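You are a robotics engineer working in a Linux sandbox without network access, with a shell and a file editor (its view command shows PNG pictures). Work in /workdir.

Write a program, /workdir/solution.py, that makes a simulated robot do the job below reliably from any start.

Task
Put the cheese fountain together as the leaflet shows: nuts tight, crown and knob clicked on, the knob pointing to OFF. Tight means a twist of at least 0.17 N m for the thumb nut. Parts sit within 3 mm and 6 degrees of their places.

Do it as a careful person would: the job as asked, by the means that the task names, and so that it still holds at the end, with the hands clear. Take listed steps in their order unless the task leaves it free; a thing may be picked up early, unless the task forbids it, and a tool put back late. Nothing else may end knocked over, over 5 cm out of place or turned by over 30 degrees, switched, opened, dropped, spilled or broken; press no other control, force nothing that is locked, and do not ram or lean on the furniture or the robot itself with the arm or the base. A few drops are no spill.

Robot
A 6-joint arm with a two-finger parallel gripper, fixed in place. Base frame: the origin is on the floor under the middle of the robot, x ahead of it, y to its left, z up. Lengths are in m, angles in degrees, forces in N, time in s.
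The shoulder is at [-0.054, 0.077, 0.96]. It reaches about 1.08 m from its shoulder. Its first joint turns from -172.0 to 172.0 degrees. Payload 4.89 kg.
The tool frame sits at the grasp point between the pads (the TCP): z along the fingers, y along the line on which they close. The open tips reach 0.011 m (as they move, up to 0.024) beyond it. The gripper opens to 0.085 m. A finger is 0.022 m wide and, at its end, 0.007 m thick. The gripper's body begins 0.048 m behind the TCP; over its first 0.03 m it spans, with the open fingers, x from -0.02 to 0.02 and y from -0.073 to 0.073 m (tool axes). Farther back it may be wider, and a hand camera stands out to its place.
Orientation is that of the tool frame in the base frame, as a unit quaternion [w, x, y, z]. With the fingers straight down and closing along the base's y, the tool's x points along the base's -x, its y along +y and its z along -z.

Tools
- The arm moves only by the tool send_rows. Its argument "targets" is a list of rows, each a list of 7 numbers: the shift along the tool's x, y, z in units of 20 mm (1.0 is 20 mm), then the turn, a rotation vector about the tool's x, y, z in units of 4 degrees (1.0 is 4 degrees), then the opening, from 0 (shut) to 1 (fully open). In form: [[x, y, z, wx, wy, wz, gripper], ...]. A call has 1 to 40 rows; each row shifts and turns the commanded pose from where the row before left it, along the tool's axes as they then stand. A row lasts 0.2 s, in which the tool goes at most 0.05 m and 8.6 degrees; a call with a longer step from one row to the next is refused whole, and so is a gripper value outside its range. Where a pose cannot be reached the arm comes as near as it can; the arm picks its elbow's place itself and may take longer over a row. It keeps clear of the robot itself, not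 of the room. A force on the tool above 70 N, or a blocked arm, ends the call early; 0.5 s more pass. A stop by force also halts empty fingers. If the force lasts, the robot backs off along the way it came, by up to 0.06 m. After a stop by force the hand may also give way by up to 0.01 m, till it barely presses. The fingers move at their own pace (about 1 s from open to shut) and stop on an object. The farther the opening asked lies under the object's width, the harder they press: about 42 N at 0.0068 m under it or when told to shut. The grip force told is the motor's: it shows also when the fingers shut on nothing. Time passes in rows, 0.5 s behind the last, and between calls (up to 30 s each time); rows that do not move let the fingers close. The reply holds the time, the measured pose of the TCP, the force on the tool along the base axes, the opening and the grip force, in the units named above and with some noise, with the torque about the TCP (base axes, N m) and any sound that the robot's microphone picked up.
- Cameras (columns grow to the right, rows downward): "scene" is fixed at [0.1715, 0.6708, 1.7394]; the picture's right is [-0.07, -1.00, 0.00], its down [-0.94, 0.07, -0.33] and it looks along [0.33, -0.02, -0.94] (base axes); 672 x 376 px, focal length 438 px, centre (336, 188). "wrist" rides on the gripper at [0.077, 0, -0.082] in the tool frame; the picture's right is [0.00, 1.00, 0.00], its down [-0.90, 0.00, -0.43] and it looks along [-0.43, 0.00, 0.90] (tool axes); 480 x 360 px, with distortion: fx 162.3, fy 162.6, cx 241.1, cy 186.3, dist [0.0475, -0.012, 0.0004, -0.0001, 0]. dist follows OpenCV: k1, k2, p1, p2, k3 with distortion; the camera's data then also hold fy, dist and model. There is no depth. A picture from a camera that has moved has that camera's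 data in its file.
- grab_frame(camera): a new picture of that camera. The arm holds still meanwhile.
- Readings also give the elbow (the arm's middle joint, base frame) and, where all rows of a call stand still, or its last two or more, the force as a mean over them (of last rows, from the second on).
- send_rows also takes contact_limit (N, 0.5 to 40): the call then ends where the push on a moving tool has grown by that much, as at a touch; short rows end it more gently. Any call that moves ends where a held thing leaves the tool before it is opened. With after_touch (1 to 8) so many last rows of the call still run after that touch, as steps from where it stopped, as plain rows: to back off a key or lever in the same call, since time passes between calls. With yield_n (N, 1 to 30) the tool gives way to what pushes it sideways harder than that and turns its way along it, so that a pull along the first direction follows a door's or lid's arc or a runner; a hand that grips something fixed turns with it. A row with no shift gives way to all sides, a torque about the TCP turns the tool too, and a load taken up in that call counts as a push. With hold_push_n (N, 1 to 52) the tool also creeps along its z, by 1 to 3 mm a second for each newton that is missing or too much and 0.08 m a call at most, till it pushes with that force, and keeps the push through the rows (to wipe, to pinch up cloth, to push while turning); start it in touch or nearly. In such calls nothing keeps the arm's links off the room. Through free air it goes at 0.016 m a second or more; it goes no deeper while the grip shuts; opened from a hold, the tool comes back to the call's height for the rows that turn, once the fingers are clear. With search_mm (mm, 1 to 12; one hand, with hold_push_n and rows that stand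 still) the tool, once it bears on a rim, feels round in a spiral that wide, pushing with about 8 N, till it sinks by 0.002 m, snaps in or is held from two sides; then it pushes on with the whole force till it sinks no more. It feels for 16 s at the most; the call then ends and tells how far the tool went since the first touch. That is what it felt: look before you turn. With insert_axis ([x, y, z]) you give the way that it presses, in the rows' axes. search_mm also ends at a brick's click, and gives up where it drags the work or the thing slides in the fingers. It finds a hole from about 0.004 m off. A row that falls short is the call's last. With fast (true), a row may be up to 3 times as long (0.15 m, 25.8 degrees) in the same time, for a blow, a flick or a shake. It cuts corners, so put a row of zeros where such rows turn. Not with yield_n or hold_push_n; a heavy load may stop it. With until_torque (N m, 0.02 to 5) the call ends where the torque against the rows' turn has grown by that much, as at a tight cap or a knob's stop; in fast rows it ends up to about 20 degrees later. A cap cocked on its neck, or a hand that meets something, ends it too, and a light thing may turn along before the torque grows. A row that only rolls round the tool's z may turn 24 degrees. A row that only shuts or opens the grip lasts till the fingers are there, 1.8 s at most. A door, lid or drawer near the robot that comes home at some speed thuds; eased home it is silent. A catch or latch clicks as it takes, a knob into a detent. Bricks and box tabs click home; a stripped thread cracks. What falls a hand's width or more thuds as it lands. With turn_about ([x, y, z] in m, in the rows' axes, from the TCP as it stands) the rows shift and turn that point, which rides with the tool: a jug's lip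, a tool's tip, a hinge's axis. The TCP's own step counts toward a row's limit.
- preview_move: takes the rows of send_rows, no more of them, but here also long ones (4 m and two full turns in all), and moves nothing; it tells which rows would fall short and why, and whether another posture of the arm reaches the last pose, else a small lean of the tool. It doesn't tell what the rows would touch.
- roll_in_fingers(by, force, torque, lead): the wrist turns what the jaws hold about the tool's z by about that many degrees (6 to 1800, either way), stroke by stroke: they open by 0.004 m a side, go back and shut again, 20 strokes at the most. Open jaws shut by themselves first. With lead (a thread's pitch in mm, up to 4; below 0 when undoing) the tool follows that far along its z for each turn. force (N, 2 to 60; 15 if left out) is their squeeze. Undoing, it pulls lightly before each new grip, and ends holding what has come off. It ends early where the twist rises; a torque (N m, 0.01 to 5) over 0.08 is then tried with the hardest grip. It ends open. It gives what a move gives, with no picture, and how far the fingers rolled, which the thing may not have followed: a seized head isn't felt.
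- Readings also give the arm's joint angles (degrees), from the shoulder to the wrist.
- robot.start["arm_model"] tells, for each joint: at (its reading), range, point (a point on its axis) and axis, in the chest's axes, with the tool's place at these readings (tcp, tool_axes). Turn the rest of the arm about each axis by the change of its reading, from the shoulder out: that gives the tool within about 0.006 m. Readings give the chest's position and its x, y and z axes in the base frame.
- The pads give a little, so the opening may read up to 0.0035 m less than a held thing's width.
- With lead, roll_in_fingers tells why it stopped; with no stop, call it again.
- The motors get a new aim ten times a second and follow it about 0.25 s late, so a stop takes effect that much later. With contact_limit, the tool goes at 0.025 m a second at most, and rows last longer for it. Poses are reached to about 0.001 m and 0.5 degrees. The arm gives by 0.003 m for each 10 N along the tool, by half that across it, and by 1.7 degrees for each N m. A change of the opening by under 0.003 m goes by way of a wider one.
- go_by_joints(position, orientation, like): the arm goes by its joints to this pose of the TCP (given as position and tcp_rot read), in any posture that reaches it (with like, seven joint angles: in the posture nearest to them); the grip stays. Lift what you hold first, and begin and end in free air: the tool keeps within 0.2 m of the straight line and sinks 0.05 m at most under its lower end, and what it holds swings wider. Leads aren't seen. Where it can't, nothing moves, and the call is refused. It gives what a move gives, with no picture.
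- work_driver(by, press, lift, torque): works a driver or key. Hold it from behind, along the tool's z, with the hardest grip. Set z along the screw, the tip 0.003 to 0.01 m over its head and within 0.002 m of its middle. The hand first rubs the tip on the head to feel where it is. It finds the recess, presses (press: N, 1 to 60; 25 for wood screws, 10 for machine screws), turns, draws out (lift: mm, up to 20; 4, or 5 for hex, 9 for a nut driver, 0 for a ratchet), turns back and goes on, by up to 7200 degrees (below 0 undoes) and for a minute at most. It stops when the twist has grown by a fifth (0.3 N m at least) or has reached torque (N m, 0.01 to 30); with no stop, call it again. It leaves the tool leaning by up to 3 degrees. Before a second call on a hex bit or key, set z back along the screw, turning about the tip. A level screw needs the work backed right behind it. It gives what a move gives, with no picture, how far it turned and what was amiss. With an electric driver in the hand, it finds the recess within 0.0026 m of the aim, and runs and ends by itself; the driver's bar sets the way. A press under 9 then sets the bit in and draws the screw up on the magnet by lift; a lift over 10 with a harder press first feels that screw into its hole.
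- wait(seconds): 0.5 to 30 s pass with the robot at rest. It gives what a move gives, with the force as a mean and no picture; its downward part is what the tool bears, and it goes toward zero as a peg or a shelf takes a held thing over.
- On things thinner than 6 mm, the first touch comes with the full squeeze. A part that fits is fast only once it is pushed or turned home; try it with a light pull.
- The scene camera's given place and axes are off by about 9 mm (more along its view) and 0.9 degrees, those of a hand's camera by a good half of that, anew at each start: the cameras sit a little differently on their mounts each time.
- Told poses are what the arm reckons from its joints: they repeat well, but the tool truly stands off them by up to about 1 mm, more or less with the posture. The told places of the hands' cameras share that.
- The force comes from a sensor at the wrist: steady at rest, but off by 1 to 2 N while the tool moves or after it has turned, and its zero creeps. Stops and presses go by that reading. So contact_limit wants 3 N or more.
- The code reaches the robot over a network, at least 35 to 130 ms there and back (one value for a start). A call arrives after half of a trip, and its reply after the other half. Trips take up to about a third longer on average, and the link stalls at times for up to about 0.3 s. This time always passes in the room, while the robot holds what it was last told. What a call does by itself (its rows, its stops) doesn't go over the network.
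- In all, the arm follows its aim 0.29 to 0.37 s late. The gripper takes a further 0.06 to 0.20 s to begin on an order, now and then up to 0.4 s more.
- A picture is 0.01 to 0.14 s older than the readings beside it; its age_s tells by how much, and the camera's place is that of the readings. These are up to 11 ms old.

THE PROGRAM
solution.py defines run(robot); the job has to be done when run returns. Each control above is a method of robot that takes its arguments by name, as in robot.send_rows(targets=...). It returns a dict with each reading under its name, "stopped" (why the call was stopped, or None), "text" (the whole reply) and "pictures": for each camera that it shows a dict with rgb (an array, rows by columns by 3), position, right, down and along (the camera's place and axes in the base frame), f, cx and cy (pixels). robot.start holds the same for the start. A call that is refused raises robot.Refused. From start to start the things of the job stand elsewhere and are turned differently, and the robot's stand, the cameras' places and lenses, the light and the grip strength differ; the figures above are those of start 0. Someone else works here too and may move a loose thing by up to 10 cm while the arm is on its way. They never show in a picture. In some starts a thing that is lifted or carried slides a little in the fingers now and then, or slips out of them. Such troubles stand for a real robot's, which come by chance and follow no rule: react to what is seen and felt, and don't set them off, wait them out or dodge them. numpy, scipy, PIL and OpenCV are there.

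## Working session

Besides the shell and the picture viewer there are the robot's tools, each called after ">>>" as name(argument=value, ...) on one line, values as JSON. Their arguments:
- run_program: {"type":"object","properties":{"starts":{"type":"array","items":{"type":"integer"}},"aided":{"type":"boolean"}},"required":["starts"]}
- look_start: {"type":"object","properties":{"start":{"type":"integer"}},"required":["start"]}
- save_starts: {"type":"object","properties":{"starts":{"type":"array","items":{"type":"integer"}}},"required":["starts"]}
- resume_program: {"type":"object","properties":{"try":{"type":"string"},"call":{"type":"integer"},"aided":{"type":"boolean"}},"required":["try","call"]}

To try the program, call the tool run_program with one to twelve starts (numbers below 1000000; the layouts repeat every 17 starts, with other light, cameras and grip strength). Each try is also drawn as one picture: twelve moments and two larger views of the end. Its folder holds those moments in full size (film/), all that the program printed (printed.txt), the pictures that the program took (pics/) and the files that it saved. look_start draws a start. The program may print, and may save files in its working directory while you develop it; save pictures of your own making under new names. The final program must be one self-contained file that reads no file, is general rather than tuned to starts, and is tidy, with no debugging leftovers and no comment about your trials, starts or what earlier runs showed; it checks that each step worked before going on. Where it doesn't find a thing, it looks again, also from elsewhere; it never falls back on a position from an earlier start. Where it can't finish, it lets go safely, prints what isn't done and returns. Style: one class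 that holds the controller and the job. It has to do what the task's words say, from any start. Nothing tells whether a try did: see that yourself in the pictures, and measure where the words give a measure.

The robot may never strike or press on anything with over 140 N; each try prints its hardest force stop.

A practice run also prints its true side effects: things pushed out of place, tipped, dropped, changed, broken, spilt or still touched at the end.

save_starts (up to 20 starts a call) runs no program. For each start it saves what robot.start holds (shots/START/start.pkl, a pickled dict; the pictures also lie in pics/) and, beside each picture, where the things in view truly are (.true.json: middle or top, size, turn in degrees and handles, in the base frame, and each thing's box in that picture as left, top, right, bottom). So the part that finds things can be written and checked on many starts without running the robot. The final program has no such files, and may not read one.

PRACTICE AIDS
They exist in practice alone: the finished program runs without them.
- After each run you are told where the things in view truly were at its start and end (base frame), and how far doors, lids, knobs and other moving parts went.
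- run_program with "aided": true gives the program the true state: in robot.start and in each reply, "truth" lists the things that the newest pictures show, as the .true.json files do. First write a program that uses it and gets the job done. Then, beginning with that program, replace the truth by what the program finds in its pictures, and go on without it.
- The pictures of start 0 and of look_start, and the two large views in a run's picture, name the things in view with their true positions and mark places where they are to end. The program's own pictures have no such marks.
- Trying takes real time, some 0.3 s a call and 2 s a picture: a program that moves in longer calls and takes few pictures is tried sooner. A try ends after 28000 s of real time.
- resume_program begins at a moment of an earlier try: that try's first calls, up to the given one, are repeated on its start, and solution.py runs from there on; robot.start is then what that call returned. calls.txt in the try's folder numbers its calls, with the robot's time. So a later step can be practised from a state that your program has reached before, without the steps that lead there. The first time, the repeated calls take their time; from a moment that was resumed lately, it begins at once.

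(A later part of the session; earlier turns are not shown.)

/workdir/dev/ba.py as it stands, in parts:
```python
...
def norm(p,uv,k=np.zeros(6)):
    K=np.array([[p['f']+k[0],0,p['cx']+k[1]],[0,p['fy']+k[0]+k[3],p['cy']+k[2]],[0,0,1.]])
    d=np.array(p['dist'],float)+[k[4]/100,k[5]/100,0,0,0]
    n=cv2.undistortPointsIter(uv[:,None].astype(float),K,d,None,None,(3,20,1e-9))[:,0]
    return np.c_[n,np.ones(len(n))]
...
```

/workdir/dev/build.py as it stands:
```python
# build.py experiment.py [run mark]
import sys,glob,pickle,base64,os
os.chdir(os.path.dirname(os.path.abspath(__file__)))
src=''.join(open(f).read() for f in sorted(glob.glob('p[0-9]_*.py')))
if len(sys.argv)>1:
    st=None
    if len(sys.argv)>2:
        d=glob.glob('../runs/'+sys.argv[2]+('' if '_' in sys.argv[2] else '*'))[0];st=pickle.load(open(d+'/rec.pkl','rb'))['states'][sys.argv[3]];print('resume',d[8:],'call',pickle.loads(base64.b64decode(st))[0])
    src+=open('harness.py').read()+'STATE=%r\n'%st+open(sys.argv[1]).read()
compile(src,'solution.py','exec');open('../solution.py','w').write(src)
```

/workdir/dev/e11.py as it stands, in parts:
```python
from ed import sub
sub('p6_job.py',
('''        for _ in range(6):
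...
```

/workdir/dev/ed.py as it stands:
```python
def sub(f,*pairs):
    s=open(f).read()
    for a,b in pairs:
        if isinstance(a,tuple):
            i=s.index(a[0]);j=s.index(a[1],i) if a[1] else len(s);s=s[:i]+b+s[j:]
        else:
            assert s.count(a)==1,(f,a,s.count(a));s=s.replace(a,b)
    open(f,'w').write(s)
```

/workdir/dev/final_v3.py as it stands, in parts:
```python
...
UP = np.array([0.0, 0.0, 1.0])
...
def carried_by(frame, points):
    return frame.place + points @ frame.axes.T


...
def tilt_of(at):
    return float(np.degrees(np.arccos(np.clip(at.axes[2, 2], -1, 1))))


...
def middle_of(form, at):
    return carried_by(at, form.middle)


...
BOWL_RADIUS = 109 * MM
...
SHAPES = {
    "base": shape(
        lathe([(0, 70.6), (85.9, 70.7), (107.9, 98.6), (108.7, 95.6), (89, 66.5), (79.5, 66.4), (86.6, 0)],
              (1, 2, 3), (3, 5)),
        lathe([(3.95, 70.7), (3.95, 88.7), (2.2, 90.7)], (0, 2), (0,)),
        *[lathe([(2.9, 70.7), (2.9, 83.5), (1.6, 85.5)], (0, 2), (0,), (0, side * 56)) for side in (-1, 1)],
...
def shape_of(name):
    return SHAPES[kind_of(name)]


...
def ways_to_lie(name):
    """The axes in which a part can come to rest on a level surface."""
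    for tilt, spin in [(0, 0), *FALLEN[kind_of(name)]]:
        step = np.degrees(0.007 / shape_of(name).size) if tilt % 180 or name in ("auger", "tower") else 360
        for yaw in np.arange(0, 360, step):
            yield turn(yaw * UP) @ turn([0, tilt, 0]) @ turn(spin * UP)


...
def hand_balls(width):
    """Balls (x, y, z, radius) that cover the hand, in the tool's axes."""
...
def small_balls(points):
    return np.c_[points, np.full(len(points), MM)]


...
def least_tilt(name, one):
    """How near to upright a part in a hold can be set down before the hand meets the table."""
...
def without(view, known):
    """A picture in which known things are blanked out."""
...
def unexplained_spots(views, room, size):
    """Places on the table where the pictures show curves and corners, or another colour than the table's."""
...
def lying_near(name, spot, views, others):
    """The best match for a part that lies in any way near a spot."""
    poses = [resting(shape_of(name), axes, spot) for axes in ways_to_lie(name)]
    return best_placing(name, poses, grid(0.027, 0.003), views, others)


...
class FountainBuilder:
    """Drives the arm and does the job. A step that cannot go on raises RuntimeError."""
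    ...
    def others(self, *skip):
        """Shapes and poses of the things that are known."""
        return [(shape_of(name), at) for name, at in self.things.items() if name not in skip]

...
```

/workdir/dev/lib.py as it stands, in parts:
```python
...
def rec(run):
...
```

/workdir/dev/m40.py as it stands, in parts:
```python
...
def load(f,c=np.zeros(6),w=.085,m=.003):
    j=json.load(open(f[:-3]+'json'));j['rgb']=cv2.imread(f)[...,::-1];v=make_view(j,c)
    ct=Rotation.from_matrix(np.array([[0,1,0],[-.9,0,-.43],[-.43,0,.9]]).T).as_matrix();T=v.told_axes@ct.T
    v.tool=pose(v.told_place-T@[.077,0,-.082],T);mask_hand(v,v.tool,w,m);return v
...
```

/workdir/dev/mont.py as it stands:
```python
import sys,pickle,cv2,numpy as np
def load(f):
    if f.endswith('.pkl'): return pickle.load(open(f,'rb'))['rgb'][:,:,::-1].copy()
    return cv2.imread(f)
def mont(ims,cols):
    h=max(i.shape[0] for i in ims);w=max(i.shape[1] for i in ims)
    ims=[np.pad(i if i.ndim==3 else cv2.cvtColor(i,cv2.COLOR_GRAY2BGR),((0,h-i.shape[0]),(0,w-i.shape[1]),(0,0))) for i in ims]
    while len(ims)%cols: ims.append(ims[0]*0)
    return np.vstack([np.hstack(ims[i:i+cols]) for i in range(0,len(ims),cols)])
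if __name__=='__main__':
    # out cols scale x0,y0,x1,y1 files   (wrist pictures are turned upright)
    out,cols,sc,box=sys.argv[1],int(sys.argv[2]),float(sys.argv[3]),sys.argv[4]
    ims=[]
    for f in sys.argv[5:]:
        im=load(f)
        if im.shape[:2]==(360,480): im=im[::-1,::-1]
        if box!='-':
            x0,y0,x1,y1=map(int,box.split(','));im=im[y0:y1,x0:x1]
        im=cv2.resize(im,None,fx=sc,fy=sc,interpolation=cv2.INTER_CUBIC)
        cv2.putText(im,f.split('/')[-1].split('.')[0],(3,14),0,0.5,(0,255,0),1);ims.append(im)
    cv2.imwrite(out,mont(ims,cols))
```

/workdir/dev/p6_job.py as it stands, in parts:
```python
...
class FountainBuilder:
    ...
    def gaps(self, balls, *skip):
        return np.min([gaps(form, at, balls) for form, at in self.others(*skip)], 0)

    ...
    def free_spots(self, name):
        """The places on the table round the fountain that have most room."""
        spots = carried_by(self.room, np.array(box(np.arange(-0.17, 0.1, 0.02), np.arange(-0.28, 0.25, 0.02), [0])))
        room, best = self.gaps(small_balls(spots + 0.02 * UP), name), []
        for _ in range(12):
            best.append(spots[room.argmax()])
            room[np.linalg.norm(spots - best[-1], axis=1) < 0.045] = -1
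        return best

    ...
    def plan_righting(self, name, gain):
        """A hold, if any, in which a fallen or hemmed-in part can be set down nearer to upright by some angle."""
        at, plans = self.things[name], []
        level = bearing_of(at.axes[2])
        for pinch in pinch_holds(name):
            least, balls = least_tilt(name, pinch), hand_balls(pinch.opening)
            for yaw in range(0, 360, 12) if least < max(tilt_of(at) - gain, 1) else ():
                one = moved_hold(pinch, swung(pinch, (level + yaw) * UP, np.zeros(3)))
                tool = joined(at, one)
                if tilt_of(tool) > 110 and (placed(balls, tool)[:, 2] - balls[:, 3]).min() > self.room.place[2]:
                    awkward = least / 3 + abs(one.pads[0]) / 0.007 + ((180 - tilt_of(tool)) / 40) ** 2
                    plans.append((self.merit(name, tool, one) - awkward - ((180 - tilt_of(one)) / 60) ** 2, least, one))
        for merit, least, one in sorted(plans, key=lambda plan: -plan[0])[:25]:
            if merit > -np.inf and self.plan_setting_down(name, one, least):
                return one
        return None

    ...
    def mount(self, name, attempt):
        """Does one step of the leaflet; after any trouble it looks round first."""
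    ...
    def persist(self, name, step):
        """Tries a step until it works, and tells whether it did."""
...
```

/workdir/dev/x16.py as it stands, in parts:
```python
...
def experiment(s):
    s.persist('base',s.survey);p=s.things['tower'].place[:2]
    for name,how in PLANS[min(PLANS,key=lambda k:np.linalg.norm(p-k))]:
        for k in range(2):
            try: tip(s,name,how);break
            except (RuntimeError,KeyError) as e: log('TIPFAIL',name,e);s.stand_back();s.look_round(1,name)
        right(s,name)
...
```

```bash
cd /workdir/dev; cat > e12.py <<'E'
from ed import sub
sub('p6_job.py',
('''        room, best = self.gaps(small_balls(spots + 0.02 * UP), name), []''',
'''        spots = spots[np.linalg.norm(spots - self.things["base"].place, axis=1) > BOWL_RADIUS]
        room, best = self.gaps(small_balls(spots + 0.02 * UP), name), []'''),
('''            least, balls = least_tilt(name, pinch), hand_balls(pinch.opening)
''','''            least, balls = least_tilt(name, pinch), hand_balls(pinch.opening)
            lever = abs(carried_by(pinch, pinch.pads) - shape_of(name).middle)[2]
'''),
('''awkward = least / 3 + abs(one.pads[0]) / 0.007 + ((180 - tilt_of(tool)) / 40) ** 2''',
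 '''awkward = least / 3 + lever / 0.02 + abs(one.pads[0]) / 0.007 + ((180 - tilt_of(tool)) / 40) ** 2'''))
E
python3 e12.py; python3 - <<'E'
import pickle,base64
d=pickle.load(open('s170000.pkl','rb'))[0]
open('x18.py','w').write('def experiment(s):\n    s.__dict__.update(pickle.loads(base64.b64decode(%r)));CALL[0]=48\n    print(s.persist("tower",lambda a:s.mount("tower",a+1)));s.persist("hand",s.leave)\n'%base64.b64encode(pickle.dumps(d)).decode())
E
python3 build.py x18.py; cd ../runs; grep -l "slipped" */printed.txt | while read f; do echo $f $(grep slipped $f | cut -d: -f1 | tr '\n' ','); done; grep -H "ERROR.*slipped" -B2 */log.txt | grep "#" | grep "left the tool" | cut -c1-150; cat ../dev/x16.py; sed -n 950,1008p ../dev/final_v3.py; sed -n 364,400p ../dev/final_v3.py
```

```text
015_start3/printed.txt the crown slipped out of the fingers,
017_start4/printed.txt nut 1 it slipped out of the fingers,nut 1 it slipped out of the fingers,
017_start5/printed.txt small tier it slipped out of the fingers,
018_start12/printed.txt medium tier it slipped out of the fingers,
018_start2/printed.txt tower it slipped out of the fingers,tower it slipped out of the fingers,
018_start32/printed.txt small tier it slipped out of the fingers,
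019_start4/printed.txt large tier it slipped out of the fingers,small tier it slipped out of the fingers,
019_start5/printed.txt tower it slipped out of the fingers,
022_start16/printed.txt tower it slipped out of the fingers,
023_start1/printed.txt nut 1 it slipped out of the fingers,nut 2 it slipped out of the fingers,large tier it slipped out of the fingers,medium tier it slipped out of the fingers,
023_start12/printed.txt tower it slipped out of the fingers,nut 1 it slipped out of the fingers,nut 2 it slipped out of the fingers,large tier it slipped out of the fingers,medium tier it slipped out of the fingers,
023_start13/printed.txt auger it slipped out of the fingers,tower it slipped out of the fingers,nut 1 it slipped out of the fingers,nut 2 it slipped out of the fingers,large tier it slipped out of the fingers,medium tier it slipped out of the fingers,
023_start15/printed.txt auger it slipped out of the fingers,tower it slipped out of the fingers,nut 1 it slipped out of the fingers,nut 2 it slipped out of the fingers,large tier it slipped out of the fingers,medium tier it slipped out of the fingers,small tier it slipped out of the fingers,
023_start5/printed.txt tower it slipped out of the fingers,nut 1 it slipped out of the fingers,nut 2 it slipped out of the fingers,large tier it slipped out of the fingers,medium tier it slipped out of the fingers,
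023_start9/printed.txt auger it slipped out of the fingers,tower it slipped out of the fingers,nut 1 it slipped out of the fingers,nut 2 it slipped out of the fingers,large tier it slipped out of the fingers,medium tier it slipped out of the fingers,
024_start1/printed.txt medium tier,small tier,crown,bearing,knob,
024_start12/printed.txt nut 2,large tier,
024_start15/printed.txt auger,tower,
024_start3/printed.txt medium tier,small tier,crown,bearing,
024_start5/printed.txt medium tier,small tier,crown,bearing,knob,
024_start9/printed.txt auger,tower,small tier,crown,bearing,
025_start42/printed.txt nut 1,large tier,
026_start46/printed.txt medium tier,small tier,
028_start107/printed.txt small tier,
030_start40/printed.txt large tier,
030_start42/printed.txt medium tier,medium tier,
032_start2041/printed.txt large tier,bearing,
033_start318/printed.txt tower,
034_start925019/printed.txt tower,large tier,
035_start44010/printed.txt knob,
035_start55028/printed.txt knob,
042_start170000/printed.txt tower,
015_start3/log.txt-#153 330s travel<bring<experiment 22  [ 585.1  598.1 1040.9] F [-0.5, 0.3, 0.0] T [-0.04, -0.08, -0.03] w0.0 g20 stopped in row 13:
016_start3/log.txt-#161 331s experiment 1  [586.1 598.3 932.3] F [0.2, 0.5, -1.0] T [-0.03, -0.01, 0.01] w0.0 g20 stopped in row 1: the held thing lef
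017_start4/log.txt-#75 156s travel<bring<mount 23  [409.7 505.2 900.3] F [0.9, 0.6, -0.8] T [-0.03, 0.08, 0.01] w0.0 g23 stopped in row 7: the held th
017_start4/log.txt-#101 200s travel<bring<mount 23  [431.  540.2 900.3] F [-0.1, -0.4, -0.2] T [0.06, -0.05, -0.02] w0.0 g23 stopped in row 10: the he
017_start5/log.txt-#1400 1958s travel<bring<mount 20  [ 262.7  606.6 1077.3] F [-0.1, -0.9, 1.6] T [-0.05, 0.07, 0.05] w0.0 g26 stopped in row 11: the
018_start12/log.txt-#275 780s travel<carry 20  [335.2 689.5 963.9] F [0.4, 0.1, -0.9] T [0.08, 0.0, 0.02] w13.6 g1 stopped in row 7: the held thing le
018_start32/log.txt-#310 908s travel<carry 20  [ 276.4  603.4 1062.9] F [-0.4, -0.8, 1.2] T [-0.01, -0.02, -0.01] w0.0 g21 stopped in row 10: the held
019_start4/log.txt-#327 811s slide<bring 14 {'contact_limit': 5} [ 469.5  748.6 1025.2] F [-0.2, -0.1, 0.3] T [-0.03, -0.01, -0.04] w9.6 g1 stopped in
019_start4/log.txt-#375 914s travel<carry 20  [ 278.6  707.4 1018.4] F [0.5, 0.0, -0.2] T [-0.01, 0.05, 0.02] w0.0 g23 stopped in row 8: the held thin
019_start5/log.txt-#47 112s travel<carry 21  [ 573.8  639.9 1169.6] F [3.2, 0.4, -3.1] T [0.21, 0.12, 0.23] w0.0 g21 stopped in row 17: the held thing
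022_start16/log.txt-#115 375s slide<pick 8 {'contact_limit': 10} [600.5 554.3 943.3] F [-0.9, -1.1, -1.1] T [0.12, -0.19, 0.08] w0.0 g18 stopped in ro
023_start5/log.txt-#48 114s travel<carry 24  [ 697.7  632.1 1178. ] F [1.7, 0.0, -2.4] T [0.12, -0.02, 0.08] w0.0 g24 stopped in row 13: the held thin
025_start42/log.txt-#67 152s travel<carry 16  [516.8 575.  894.3] F [-1.9, -0.4, 0.6] T [0.03, -0.16, -0.07] w0.0 g24 stopped in row 8: the held thing
025_start42/log.txt-#343 828s travel<carry 17  [ 477.8  892.5 1034.6] F [0.0, -0.5, 1.7] T [-0.01, 0.14, -0.01] w0.0 g23 stopped in row 8: the held th
026_start46/log.txt-#299 794s travel<carry 5  [317.3 694.2 827.7] F [0.7, -0.3, -0.8] T [0.09, -0.01, 0.04] w3.2 g2 stopped in row 4: the held thing l
026_start46/log.txt-#349 915s slide<pick 8 {'contact_limit': 10} [346.  554.8 826. ] F [0.3, -0.1, -0.4] T [0.03, 0.01, 0.0] w0.0 g21 stopped in row 8
030_start40/log.txt-#385 963s travel<carry 21  [365.2 913.1 899.4] F [0.1, 0.2, -1.2] T [-0.01, -0.14, -0.08] w0.0 g16 stopped in row 9: the held thin
030_start42/log.txt-#419 987s travel<carry 5  [399.9 776.5 826.3] F [0.2, -0.2, -0.2] T [0.04, 0.01, 0.03] w0.0 g27 stopped in row 5: the held thing l
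030_start42/log.txt-#450 1071s slide<pick 8 {'contact_limit': 10} [397.  777.9 820. ] F [-0.5, 0.6, 0.5] T [-0.1, -0.04, -0.09] w0.0 g25 stopped in ro
033_start318/log.txt-#150 402s send2<slide 8 {'contact_limit': 10} [758.6 568.1 943.3] F [0.1, 0.3, -0.5] T [0.01, -0.03, -0.02] w0.0 g16 stopped in r
def tip(s,name,how):
    global leaning,RELEASE_HEIGHT
    if how=='flip':
        old=leaning;leaning=lambda one,t:old(one,180-t)
        try:
            for k in range(2):
                one=s.plan_righting(name,-110)
                if not one: raise RuntimeError('no hold')
                s.pick(name,one);s.set_aside();s.stand_back();s.look_round(0,name)
                if tilt_of(s.things[name])>150: break
        finally: leaning=old
    else:
        one=s.plan_grasp(name)[0];s.pick(name,one);at=None
        for RELEASE_HEIGHT in (0.004,0.015,0.03,0.05,0.07):
            at=s.plan_setting_down(name,one,how)
            if at: break
        RELEASE_HEIGHT=0.004
        if not at: raise RuntimeError('no plan')
        s.travel(s.tool_at(shifted(at,0.05*UP)));s.slide(s.tool_at(at),contact_limit=5);s.hold.back=-0.04*UP;s.let_go();s.stand_back();s.look_round(0,name)
    log('TIPPED',name,how);s.mark('tipped %s'%name)
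def right(s,name):
    def step(attempt):
        if attempt: s.stand_back();s.look_round(attempt,name)
        s.fetch(name);s.put_down(s.stood);s.look()
    r=s.do('knob') if name=='knob' else s.persist(name,step);log('RIGHTED',name,r);s.tell(name);s.stand_back()
def experiment(s):
    s.persist('base',s.survey);p=s.things['tower'].place[:2]
    for name,how in PLANS[min(PLANS,key=lambda k:np.linalg.norm(p-k))]:
        for k in range(2):
            try: tip(s,name,how);break
            except (RuntimeError,KeyError) as e: log('TIPFAIL',name,e);s.stand_back();s.look_round(1,name)
        right(s,name)
ATTEMPTS=3
PLANS={(.698,.658):[('crown','flip'),('nut 1','flip'),('knob','flip')],
(.752,.69):[('bearing','flip'),('nut 2',88),('knob',75)],
(.529,.64):[('large tier','flip'),('crown','flip'),('knob','flip')],
(.639,.561):[('nut 1','flip'),('crown',100),('knob','flip')]}


def unexplained_spots(views, room, size):
    """Places on the table where the pictures show curves and corners, or another colour than the table's."""
    spots = carried_by(room, grid(0.45, 0.005))
    side = round(len(spots) ** 0.5)
    inside = (room_gaps(room, small_balls(spots + 0.03 * UP)) > -0.02).reshape(side, side)
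    curves, colours, count, best = 0, 0, 0.7, []
    for view in views:
        grain = grain_map(view, 0.5) * view.clear[..., None]
        blur = min(0.6 * size, 0.025) * view.focal[0] / (view.place - room.place)[2]
        sums = cv2.GaussianBlur(np.dstack([grain, np.linalg.norm(grain, axis=2), view.clear]), (0, 0), blur)
        curved = (sums[..., 2] - np.linalg.norm(sums[..., :2], axis=2)) / (sums[..., 3] + 0.2)
        pixels = project(view, spots + 0.015 * UP).reshape(side, side, 2)
        free, tone = sample(view.clear, pixels) * inside, sample(view.tone, pixels)
        red, _, blue = np.moveaxis(tone - np.median(tone[free > 0.9], 0), 2, 0)
        curves += np.sqrt(np.abs(sample(curved, pixels))) * free
        colours += np.clip((red - blue) / 0.12, 0, 1) * (red > -0.1) * free
        count += free
    for scores in (curves / count, cv2.GaussianBlur(colours / count, (0, 0), size / 3 / 0.005)):
        scores = scores.ravel()
        for _ in range(4):
            best.append(spots[scores.argmax()])
            scores[np.linalg.norm(spots - best[-1], axis=1) < 0.04] = 0
    return best


def settled(name, at, views, others):
    """A part's pose fitted freely, and set truly upright if it is nearly so; it scores less if much of it is hidden."""
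    form, spin = shape_of(name), 8 * (len(shape_of(name).lines) > 0)
    at = fit(form, at, views, (2, 2, 2, 8, 8, spin), others, about=pose(middle_of(form, at), at.axes))
    if tilt_of(at) < UPRIGHT:
        level = fit(form, pose(at.place, turn(yaw_of(at) * UP)), views, (2, 2, 1, 0, 0, spin), others)
        at = level if level.score > at.score - 0.04 else at
    shown = max(len(edges_in_view(form, at, view, others)[0]) / (1 + len(visible_edges(form, at, view, (), 2.5)[0]))
                for view in views)
    at.score *= min(shown / 0.6, 1)
    return at


def best_placing(name, poses, shifts, views, others):
    """The best match for a part among some poses, each with some shifts; the first pose is always fitted."""
    guesses = []
    for at in poses:
        scores = sweep(shape_of(name), at, views, shifts, 1.2, others)
        guesses.append((scores.max(), shifted(at, shifts[scores.argmax()])))
    guesses = guesses[:1] + sorted(guesses, key=lambda guess: -guess[0])[:8]
    return best_of(settled(name, at, views, others) for _, at in guesses)


def lying_near(name, spot, views, others):
    """The best match for a part that lies in any way near a spot."""
    poses = [resting(shape_of(name), axes, spot) for axes in ways_to_lie(name)]
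    return best_placing(name, poses, grid(0.027, 0.003), views, others)


# ---------------------------------------------------------------- the job

# Places of the tool against the base, with yaw and pitch; the last two serve the calibration alone.
def sweep(form, at, views, shifts, blur, others=()):
    """Match of a shape at each of many small shifts from a pose."""
    total, count = np.zeros(len(shifts)), np.full(len(shifts), 8.0)
    for view in views:
        points, tangents = visible_edges(form, at, view, others, 3)
        if len(points) < 4:
            continue
        skip = 1 + len(points) // 110
        points, tangents = points[::skip], tangents[::skip]
        along = unit(project(view, points + 1e-4 * tangents) - project(view, points))
        pixels = project(view, points + shifts[:, None])
        clear = sample(view.clear, pixels)
        total += (agreement(view, pixels, along, blur) * clear).sum(1)
        count += 0.85 * clear.sum(1) + 0.15 * len(points)
    return total / count


def grid(half, step):
    line = np.arange(-round(half / step), round(half / step) + 1) * step
    return np.array([(x, y, 0.0) for x in line for y in line])


def search(form, at, views, radius, count=6, others=()):
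    """The best places for a shape on its level within a radius, each fitted, best first."""
    tile = grid(0.03, 0.003)
    places, scores = [], []
    for middle in grid(radius, 0.063):
        if np.linalg.norm(middle) < radius + 0.03:
            places.append(at.place + middle + tile)
            scores.append(sweep(form, pose(at.place + middle, at.axes), views, tile, 1.2, others))
    places, scores, found = np.vstack(places), np.hstack(scores), []
    for _ in range(count):
        best = places[scores.argmax()]
        scores[np.linalg.norm(places - best, axis=1) < 0.008] = -1
        found.append(fit(form, pose(best, at.axes), views, (5, 5, 0, 0, 0, 0), others, (2.0, 1.2, 0.8)))
    return sorted(found, key=lambda one: -one.score)
```

>>> resume_program(try="042_start170000", call=48)

```text
start 170000: the program ran to its end; ended at 1595 s after 458 calls; force stops 0; side effects: none; picture: runs/043_start170000/film.png
truly, at the start (base frame, m): fountain base middle [0.465, 0.741, 0.789], turned -45.0 degrees; auger middle [0.667, 0.576, 0.839], turned -48.0 degrees; fountain tower middle [0.698, 0.658, 0.824], turned -42.0 degrees; large fountain tier middle [0.387, 0.94, 0.758], turned -45.0 degrees; medium fountain tier middle [0.265, 0.866, 0.756], turned -44.0 degrees; small fountain tier middle [0.279, 0.708, 0.755], turned -46.0 degrees; auger bearing middle [0.584, 0.477, 0.757], turned 8.0 degrees; thumb nut middle [0.494, 0.497, 0.751], turned 20.0 degrees; thumb nut middle [0.494, 0.563, 0.751], turned 146.0 degrees; fountain crown middle [0.583, 0.628, 0.753], turned -60.0 degrees; heat knob middle [0.383, 0.575, 0.749], turned -103.0 degrees
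truly, at the end (base frame, m): fountain base middle [0.465, 0.741, 0.789], turned -45.0 degrees; auger middle [0.482, 0.758, 0.9], turned -42.0 degrees; fountain tower middle [0.228, 0.774, 0.766], turned -86.0 degrees; large fountain tier middle [0.387, 0.94, 0.758], turned -45.0 degrees; medium fountain tier middle [0.265, 0.866, 0.756], turned -44.0 degrees; small fountain tier middle [0.279, 0.708, 0.755], turned -46.0 degrees; auger bearing middle [0.584, 0.477, 0.757], turned 8.0 degrees; thumb nut middle [0.494, 0.497, 0.751], turned 20.0 degrees; thumb nut middle [0.494, 0.563, 0.751], turned 146.0 degrees; fountain crown middle [0.583, 0.628, 0.753], turned -60.0 degrees; heat knob middle [0.383, 0.575, 0.749], turned -103.0 degrees; auger rest middle [0.667, 0.576, 0.754], turned -48.0 degrees
truly, parts that move: mini oven timer dial turns from 0 (shut) to 270 (open) degrees: 0 at the start, 0 to 0 on the way, 0 at the end
tower: it slipped out of the fingers
tower: it is nowhere to be seen
tower: it is nowhere to be seen
tower: it is nowhere to be seen
tower: it is nowhere to be seen
tower: it is nowhere to be seen
tower: it is nowhere to be seen
tower: it is nowhere to be seen
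False
```

```bash
cd /workdir/dev; python3 build.py; cd ../runs/043_start170000; grep -n "RIGHT\|STRAY\|ERROR\|LOOKS\|SLID\|LETGO\|MEM" log.txt | head -50 | cut -c1-170; awk '/RIGHT none/{f=1} f{print} /ERROR/{if(f) exit}' log.txt | cut -c1-260; tail -1 log.txt
```

```text
23:LOOKS tower True [66, 68, 70] [723.  704.9 768.8] t[47.2 32.5] y34.6 s0.44 91
24:STRAY tower ('[723.  704.9 768.8] t[47.2 32.5] y34.6 s0.44', 91, array([792., 753., 767.]))
26:RIGHT none tower 45
28:RIGHT tower tilt 91 w46 p42 least 90
44:LETGO tower [-343.3   38.9  -22.8]
68:LOOKS tower True [103, 105, 107] [132.9 752.9 768.9] t[56.6  8.8] y8.8 s0.47 91
69:STRAY tower ('[132.9 752.9 768.9] t[56.6  8.8] y8.8 s0.47', 91, array([216., 766., 768.]))
71:RIGHT tower tilt 91 w46 p25 least 0
81:ERROR tower it slipped out of the fingers
104:LOOKS tower False [134, 136, 138] [837.8 557.7 807.6] t[ 40.2 -38.3] y-145.3 s0.22 104
108:LOOKS tower False [140, 142, 144] [160.9 634.  813.8] t[-40.4  34.6] y44.8 s0.18 112
112:LOOKS tower False [146, 148, 150] [220.9 773.1 810.6] t[-47.2 -27.2] y-250.4 s0.15 108
116:LOOKS tower False [152, 154, 156] [ 90.3 626.  773. ] t[-36.8  43.7] y-230.4 s0.04 95
120:LOOKS tower False [158, 160, 162] [167.5 615.8 771.6] t[-41.2  39.5] y-224.3 s0.16 95
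124:LOOKS tower False [164, 166, 168] [ -5.4 638.9 768. ] t[38.4 42.5] y48.1 s0.16 91
128:LOOKS tower False [170, 172, 174] [423.2 813.3 849. ] t[ 45.2 -34.5] y-38.3 s0.11 97
129:STRAY tower False
130:ERROR tower it is nowhere to be seen
153:LOOKS tower False [194, 196, 198] [185.4 619.7 808.8] t[-41.1  37.5] y36.5 s0.16 104
157:LOOKS tower False [200, 202, 204] [127.8 618.1 770.3] t[-42.3  38.4] y-221.9 s0.11 94
162:LOOKS tower False [207, 209, 211] [825.  573.  805.6] t[ 39.9 -38.5] y-129.3 s0.17 104
166:LOOKS tower False [213, 215, 217] [757.7 531.9 809. ] t[36.1 40.7] y-52.8 s0.19 108
170:LOOKS tower False [219, 221, 223] [148.6 621.4 764.6] t[-40.6  40.4] y-224.9 s0.14 88
174:LOOKS tower False [225, 227, 229] [423.  814.4 837. ] t[ 45.3 -35.1] y-37.7 s0.12 90
175:STRAY tower False
176:ERROR tower it is nowhere to be seen
199:LOOKS tower False [249, 251, 253] [129.  631.  775.4] t[40.  40.2] y45.1 s0.14 98
203:LOOKS tower False [255, 257, 259] [152.6 614.1 763.5] t[-40.5  40.4] y-225.0 s0.14 88
207:LOOKS tower False [261, 263, 265] [232.9 670.1 814.4] t[-40.   36.5] y47.9 s0.08 109
211:LOOKS tower False [267, 269, 271] [-32.7 608.2 777.7] t[39.1 41.7] y47.0 s0.14 94
215:LOOKS tower False [273, 275, 277] [111.6 724.7 777.3] t[-39.4 -40.7] y-134.0 s0.14 98
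219:LOOKS tower False [279, 281, 283] [-44.3 632.5 778.3] t[40.1 40.3] y45.5 s0.17 97
223:LOOKS tower False [285, 287, 289] [424.  814.7 835. ] t[ 45.  -35.4] y-38.2 s0.13 89
224:STRAY tower False
225:ERROR tower it is nowhere to be seen
248:LOOKS tower False [309, 311, 313] [134.7 741.3 765.6] t[-40.6 -40.4] y-135.1 s0.02 88
252:LOOKS tower False [315, 317, 319] [ 98.6 641.4 774.2] t[-38.8  42. ] y-227.5 s0.01 94
256:LOOKS tower False [321, 323, 325] [221.6 772.6 812.5] t[-46.8 -28.1] y-249.5 s0.15 108
260:LOOKS tower False [327, 329, 331] [758.6 530.8 809.7] t[35.5 41.3] y-49.3 s0.18 108
264:LOOKS tower False [333, 335, 337] [181.2 657.1 811.9] t[-36.1  40.8] y44.7 s-0.01 108
268:LOOKS tower False [339, 341, 343] [423.6 814.1 838.5] t[ 45.4 -34.9] y-37.5 s0.14 92
269:STRAY tower False
270:ERROR tower it is nowhere to be seen
293:LOOKS tower False [363, 365, 367] [  4.5 627.3 764.9] t[38.3 42.6] y48.0 s0.13 91
297:LOOKS tower False [369, 371, 373] [-71.4 690.9 777.8] t[41.3 38.9] y42.4 s0.14 98
301:LOOKS tower False [375, 377, 379] [ 35.5 774.7 760.9] t[ 39.3 -41.7] y-46.7 s0.17 90
305:LOOKS tower False [381, 383, 385] [104.5 770.2 767.5] t[37.7 43.1] y49.0 s0.17 91
309:LOOKS tower False [387, 389, 391] [109.1 767.8 774.6] t[57.2  1.8] y1.7 s0.17 92
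313:LOOKS tower False [393, 395, 397] [423.  814.2 836.2] t[ 45.5 -34.8] y-37.4 s0.13 89
314:STRAY tower False
RIGHT none tower 45
== MARK right70 70
RIGHT tower tilt 91 w46 p42 least 90
#71 188s set_opening<travel 1  [682.9 623.2 918.6] F [-1.51, 3.91, -2.35] T [-0.4, -0.13, 0.13] w60.0 g0  
#72 192s travel<pick 20  [777.9 715.4 817.6] F [0.2, -0.9, -1.1] T [0.12, -0.05, 0.03] w60.0 g0  
   fit confirm tower [73] [721.6 702.5 769.8] t[47.  32.7] y34.8 s0.47 d [-1.4 -2.4  1.1]
   fit confirm tower [73] [721.  701.6 770.4] t[47.  32.8] y34.9 s0.47 d [-0.6 -0.9  0.6]
#74 195s slide<pick 8 {'contact_limit': 4} [788.8 738.8 785.7] F [0.1, -0.1, 0.1] T [0.01, 0.0, 0.01] w60.0 g0  
   fit confirm tower [75] [720.4 702.4 769.3] t[47.2 32.4] y34.5 s0.37 d [-0.6  0.8 -1.1]
   fit confirm tower [73, 75] [722.7 704.2 768.6] t[47.2 32.5] y34.5 s0.51 d [ 2.3  1.8 -0.8]
#76 197s slide<pick 5  [790.3 742.9 783.9] F [0.2, 0.1, 0.1] T [-0.01, 0.01, 0.01] w60.0 g0  
#77 199s set_opening<pick 2  [790.6 742.6 783.8] F [0.53, -0.16, -0.09] T [0.02, 0.03, 0.04] w46.8 g36  
#78 202s slide<pick 8 {'contact_limit': 10} [790.6 742.8 824.4] F [-0.2, 0.3, -1.7] T [-0.03, -0.06, -0.03] w46.8 g36  
   fit see_held tower [79] [722.7 704.2 808.6] t[47.  32.8] y34.9 s0.29 d [ 0.  -0.3 -0.5]
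#80 210s travel<put_down 31  [213.9 776.7 856.1] F [-0.1, -1.9, -2.3] T [0.21, -0.11, 0.16] w45.6 g32  
   fit see_held tower [81] [136.4 773.  838.9] t[57.2  2.7] y3.0 s0.21 d [-0.   1.2  0.8]
#82 213s slide<put_down 7 {'contact_limit': 5} [213.6 776.6 822.7] F [0.6, -0.2, -2.1] T [0.03, 0.02, 0.03] w45.6 g32  
#83 215s sink<put_down 8 {'contact_limit': 4} [213.2 777.2 806.7] F [-0.1, 0.0, -0.8] T [0.06, -0.02, -0.03] w45.6 g32  
LETGO tower [-343.3   38.9  -22.8]
#84 216s set_opening<let_go 1  [213.1 777.2 806.7] F [-0.42, -0.08, 0.18] T [-0.01, 0.01, -0.03] w60.0 g0  
#85 219s slide<let_go 8  [186.8 774.6 843.3] F [-0.3, 0.5, -0.7] T [-0.04, -0.08, -0.05] w60.0 g0  
#86 220s set_opening<stand_back 1  [186.8 774.6 843.2] F [-0.24, 0.17, -0.43] T [-0.02, -0.05, -0.04] w68.0 g0  
#87 223s slide<stand_back 9 {'contact_limit': 15} [186.6 774.6 892.5] F [-0.1, -0.3, 0.4] T [0.02, 0.01, 0.03] w68.0 g0  
#88 225s travel<look_round 10  [ 397.4  670.9 1082. ] F [-1.1, 3.1, -1.4] T [-0.36, -0.1, 0.03] w85.2 g0  
#90 228s travel<look_round 8  [ 538.6  557.8 1031.1] F [-1.0, 3.7, -0.6] T [-0.45, -0.09, -0.02] w85.2 g0  
#92 230s travel<look_round 7  [ 595.   614.2 1021. ] F [-0.8, 0.8, 1.0] T [-0.09, 0.0, -0.06] w85.2 g0  
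#94 234s travel<look_round 15  [ 551.9  543.6 1011.6] F [0.6, 0.4, -1.7] T [-0.13, 0.04, -0.01] w85.2 g0  
#96 236s travel<look_round 10  [340.3 727.9 991.5] F [0.1, 0.5, -0.5] T [-0.09, -0.01, 0.0] w85.2 g0  
#98 239s travel<look_round 11  [340.6 812.3 991.5] F [-0.4, 1.2, 1.4] T [-0.17, 0.06, -0.08] w85.2 g0  
#100 242s travel<look_round 9  [ 255.4  756.3 1011.9] F [-1.7, 4.3, -0.9] T [-0.47, -0.16, 0.02] w85.2 g0  
   fit see_fountain base [89, 91, 93, 95, 97, 99, 101] [481.4 757.9 741.5] t[-0. -0.] y44.8 s0.46 d [ 0.1 -0.   0.1]
   fit confirm nut [89, 91, 93, 95, 97, 99, 101] [493.1 563.3 741.2] t[-0. -0.] y-0.0 s0.58 d [ 0.  0. -0.]
   fit confirm nut [89, 91, 93, 95, 97, 99, 101] [493.  497.6 741.2] t[-0.  0.] y0.0 s0.54 d [-0.1  0.1 -0. ]
   fit confirm large tier [89, 91, 93, 95, 97, 99, 101] [385.9 939.5 741.2] t[-0.  0.] y-0.0 s0.54 d [ 0.  -0.2  0. ]
   fit confirm medium tier [89, 91, 93, 95, 97, 99, 101] [264.2 865.9 741.5] t[-0. -0.] y0.0 s0.59 d [ 0.  -0.1  0.2]
   fit confirm small tier [89, 91, 93, 95, 97, 99, 101] [278.7 707.9 741.6] t[0. 0.] y0.0 s0.58 d [0.1 0.  0.2]
   fit confirm crown [89, 91, 93, 95, 97, 99, 101] [582.2 627.7 741. ] t[ 0. -0.] y0.0 s0.53 d [ 0.2  0.2 -0.2]
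   fit confirm bearing [89, 91, 93, 95, 97, 99, 101] [583.3 477.3 741.2] t[-0. -0.] y-0.0 s0.52 d [ 0.1  0.1 -0.1]
   fit confirm knob [89, 91, 93, 95, 97, 99, 101] [382.2 575.4 741.4] t[-0. -0.] y-13.0 s0.62 d [-0.1  0.1  0.1]
#102 276s travel<look_closely 18  [202.5 773.9 918.3] F [0.4, -0.2, -1.4] T [-0.02, -0.01, -0.01] w85.2 g0  
#104 280s travel<look_closely 18  [212.3 751.  917.9] F [-1.5, 4.2, -0.7] T [-0.48, -0.13, 0.05] w85.2 g0  
#106 284s travel<look_closely 17  [230.4 765.3 918.3] F [-2.1, 6.3, -0.6] T [-0.73, -0.15, 0.25] w85.2 g0  
LOOKS tower True [103, 105, 107] [132.9 752.9 768.9] t[56.6  8.8] y8.8 s0.47 91
STRAY tower ('[132.9 752.9 768.9] t[56.6  8.8] y8.8 s0.47', 91, array([216., 766., 768.]))
== MARK right107 107
RIGHT tower tilt 91 w46 p25 least 0
#108 298s set_opening<travel 1  [230.4 765.2 918.3] F [-2.17, 6.12, -0.44] T [-0.69, -0.19, 0.24] w60.0 g0  
#109 305s travel<pick 29  [239.6 769.5 824.8] F [-1.1, 3.7, -3.1] T [-0.49, 0.08, 0.32] w60.0 g0  
   fit confirm tower [110] [132.3 752.6 768.7] t[56.6  8.7] y8.8 s0.51 d [-0.6 -0.2 -0.2]
   fit confirm tower [110] [132.3 752.6 768.7] t[56.6  8.7] y8.8 s0.51 d [ 0. -0. -0.]
#111 308s slide<pick 8 {'contact_limit': 4} [220.4 766.5 785.1] F [-0.1, -0.2, 0.2] T [0.05, -0.02, -0.02] w60.0 g0  
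   fit confirm tower [112] [132.3 752.7 768.5] t[56.6  8.7] y8.8 s0.48 d [-0.   0.1 -0.2]
   fit confirm tower [110, 112] [132.3 752.7 768.5] t[56.6  8.7] y8.8 s0.50 d [ 0. -0.  0.]
#113 310s set_opening<pick 2  [220.4 766.4 785.2] F [0.2, -0.02, 0.14] T [0.01, 0.02, 0.0] w46.8 g36  
#114 313s slide<pick 8 {'contact_limit': 10} [220.2 766.1 825.4] F [-0.3, -0.3, -0.5] T [0.02, -0.02, -0.03] w0.0 g30 stopped in row 8: the held thing left the tool 
ERROR tower it slipped out of the fingers
MEM 353 CPU 1606
```

View /workdir/runs/043_start170000/film.png

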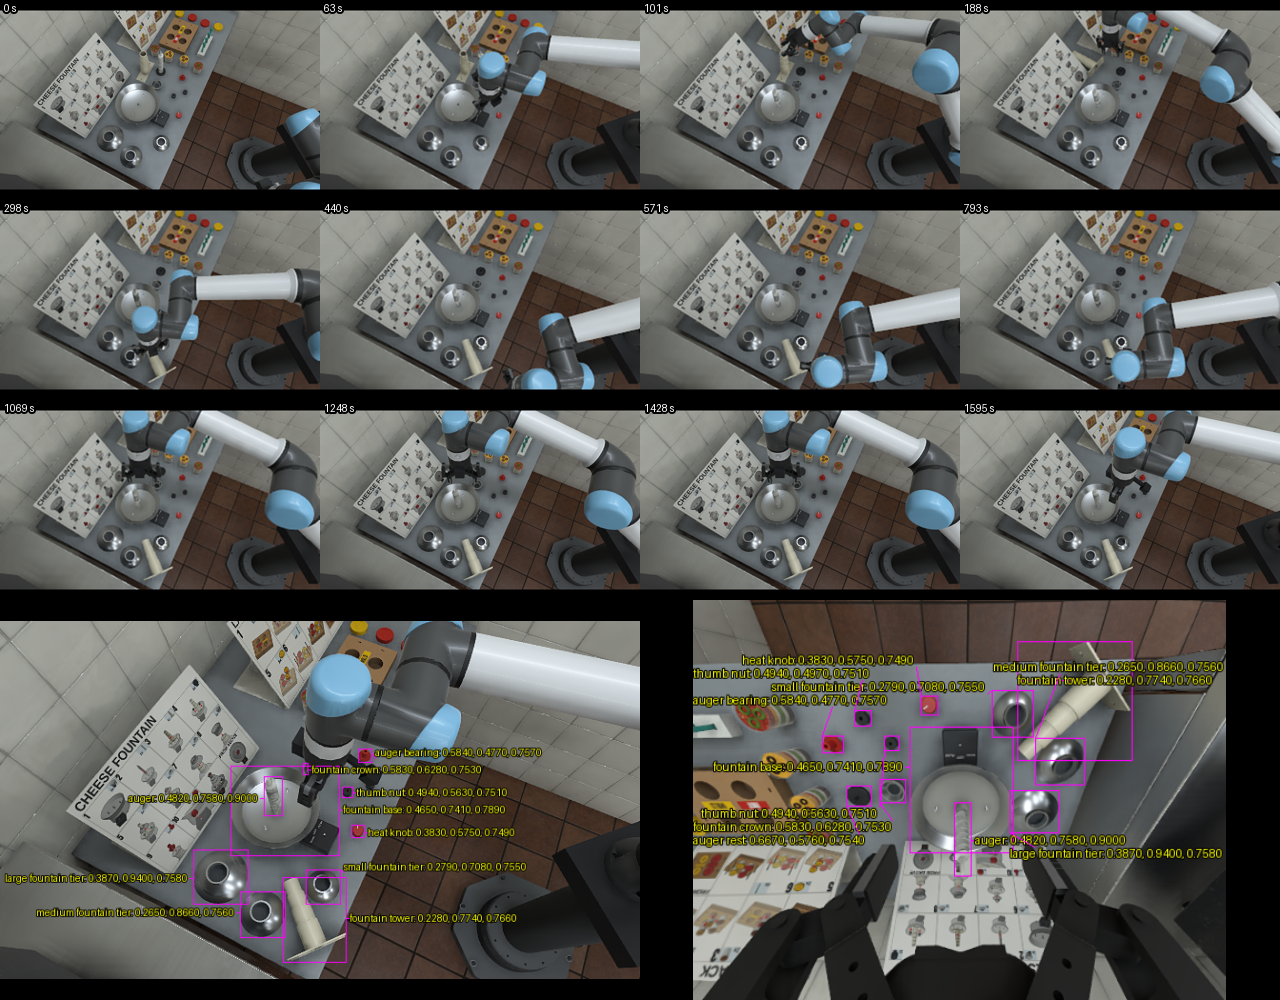

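```bash
cd /workdir/dev; sed -n 60,80p lib.py; sed -n 943,950p final_v3.py; cat > m50.py <<'E'
from lib import *
import base64
R=pickle.load(open('../runs/043_start170000/rec.pkl','rb'))
r=rec('043_start170000');Vs=r[0] if isinstance(r,tuple) else r['views']
k=[k for k in R['states'] if k.startswith('error')];print(k,sorted(R['views'])[20:50])
s=FountainBuilder.__new__(FountainBuilder);n,d=pickle.loads(base64.b64decode(R['states'][k[0]]));s.__dict__.update(d)
views=[Vs[c] for c in sorted(R['views']) if c>n][:7];form=SHAPES['tower'];others=s.others()
if __name__=='__main__':
    t=time.time();W=[without(v,others) for v in views]
    spots=unexplained_spots(W,s.room,form.size);print(np.round((np.array(spots)[:,:2]-[.228,.774])*1000).tolist(),time.time()-t)
    U=[without(v,s.others('base',*s.done)) for v in views];t=time.time()
    a=lying_near('tower',np.array([.216,.766,s.room.place[2]]),U,others);print(middle_of(form,a)*1000,a.score,time.time()-t,len(list(ways_to_lie('tower'))))
E
OMP_NUM_THREADS=1 timeout 100 python3 m50.py
```

```text
        x=dict.__getitem__(D,c)
        v=SimpleNamespace(**{'carried':[],**x});v.rgb=cv2.imdecode(v.rgb,1);v.clear=cv2.imdecode(v.clear,0).astype(np.float32)/255;v.name=str(c)
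        v.tone=cv2.GaussianBlur(np.log(v.rgb.astype(np.float32) + 40), (0, 0), 0.6)
        v.carried=[(next(f for f in SHAPES.values() if f.lathes and np.allclose(f.lathes[0].profile[:2],o.lathes[0].profile[:2],atol=.002)),a) for o,a in v.carried if any(f.lathes and np.allclose(f.lathes[0].profile[:2],o.lathes[0].profile[:2],atol=.002) for f in SHAPES.values())]
        return v
    R['views']=Lazy(R['views'])
    return R
def ps(at): return '%s t%.1f y%.1f'%(np.round(at.place*1000,1),tilt_of(at),yaw_of(at))+(' s%.2f'%at.score if hasattr(at,'score') else '')
def state(R,mark):
    import base64
    s=FountainBuilder.__new__(FountainBuilder);s.__dict__.update(pickle.loads(base64.b64decode(R['states'][mark]))[1]);s.tool=s.aim;s.__dict__.setdefault('failed',[]);s.width=s.opening;return s
def without(view, known):
    """A picture in which known things are blanked out."""
    free = view.clear.copy()
    for form, at in known:
        for piece in form.pieces:
            cv2.fillConvexPoly(free, cv2.convexHull(project(view, carried_by(at, piece)).astype(np.int32)), 0)
    return SimpleNamespace(**{**vars(view), "clear": cv2.erode(free, np.ones((5, 5)))})

['error116', 'error176', 'error231', 'error291', 'error345', 'error399', 'error454', 'error503'] [101, 103, 105, 107, 110, 112, 115, 116, 120, 122, 124, 126, 128, 130, 132, 134, 136, 138, 140, 142, 144, 146, 148, 150, 152, 154, 156, 158, 160, 162]
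[[91.0, 3.0], [-79.0, -32.0], [575.0, -234.0], [621.0, -231.0], [-135.0, -68.0], [-171.0, -46.0], [-107.0, -96.0], [-171.0, -89.0]] 0.3362104892730713
[226.92 774.04 766.81] 0.40525170067031546 13.610305070877075 297
```

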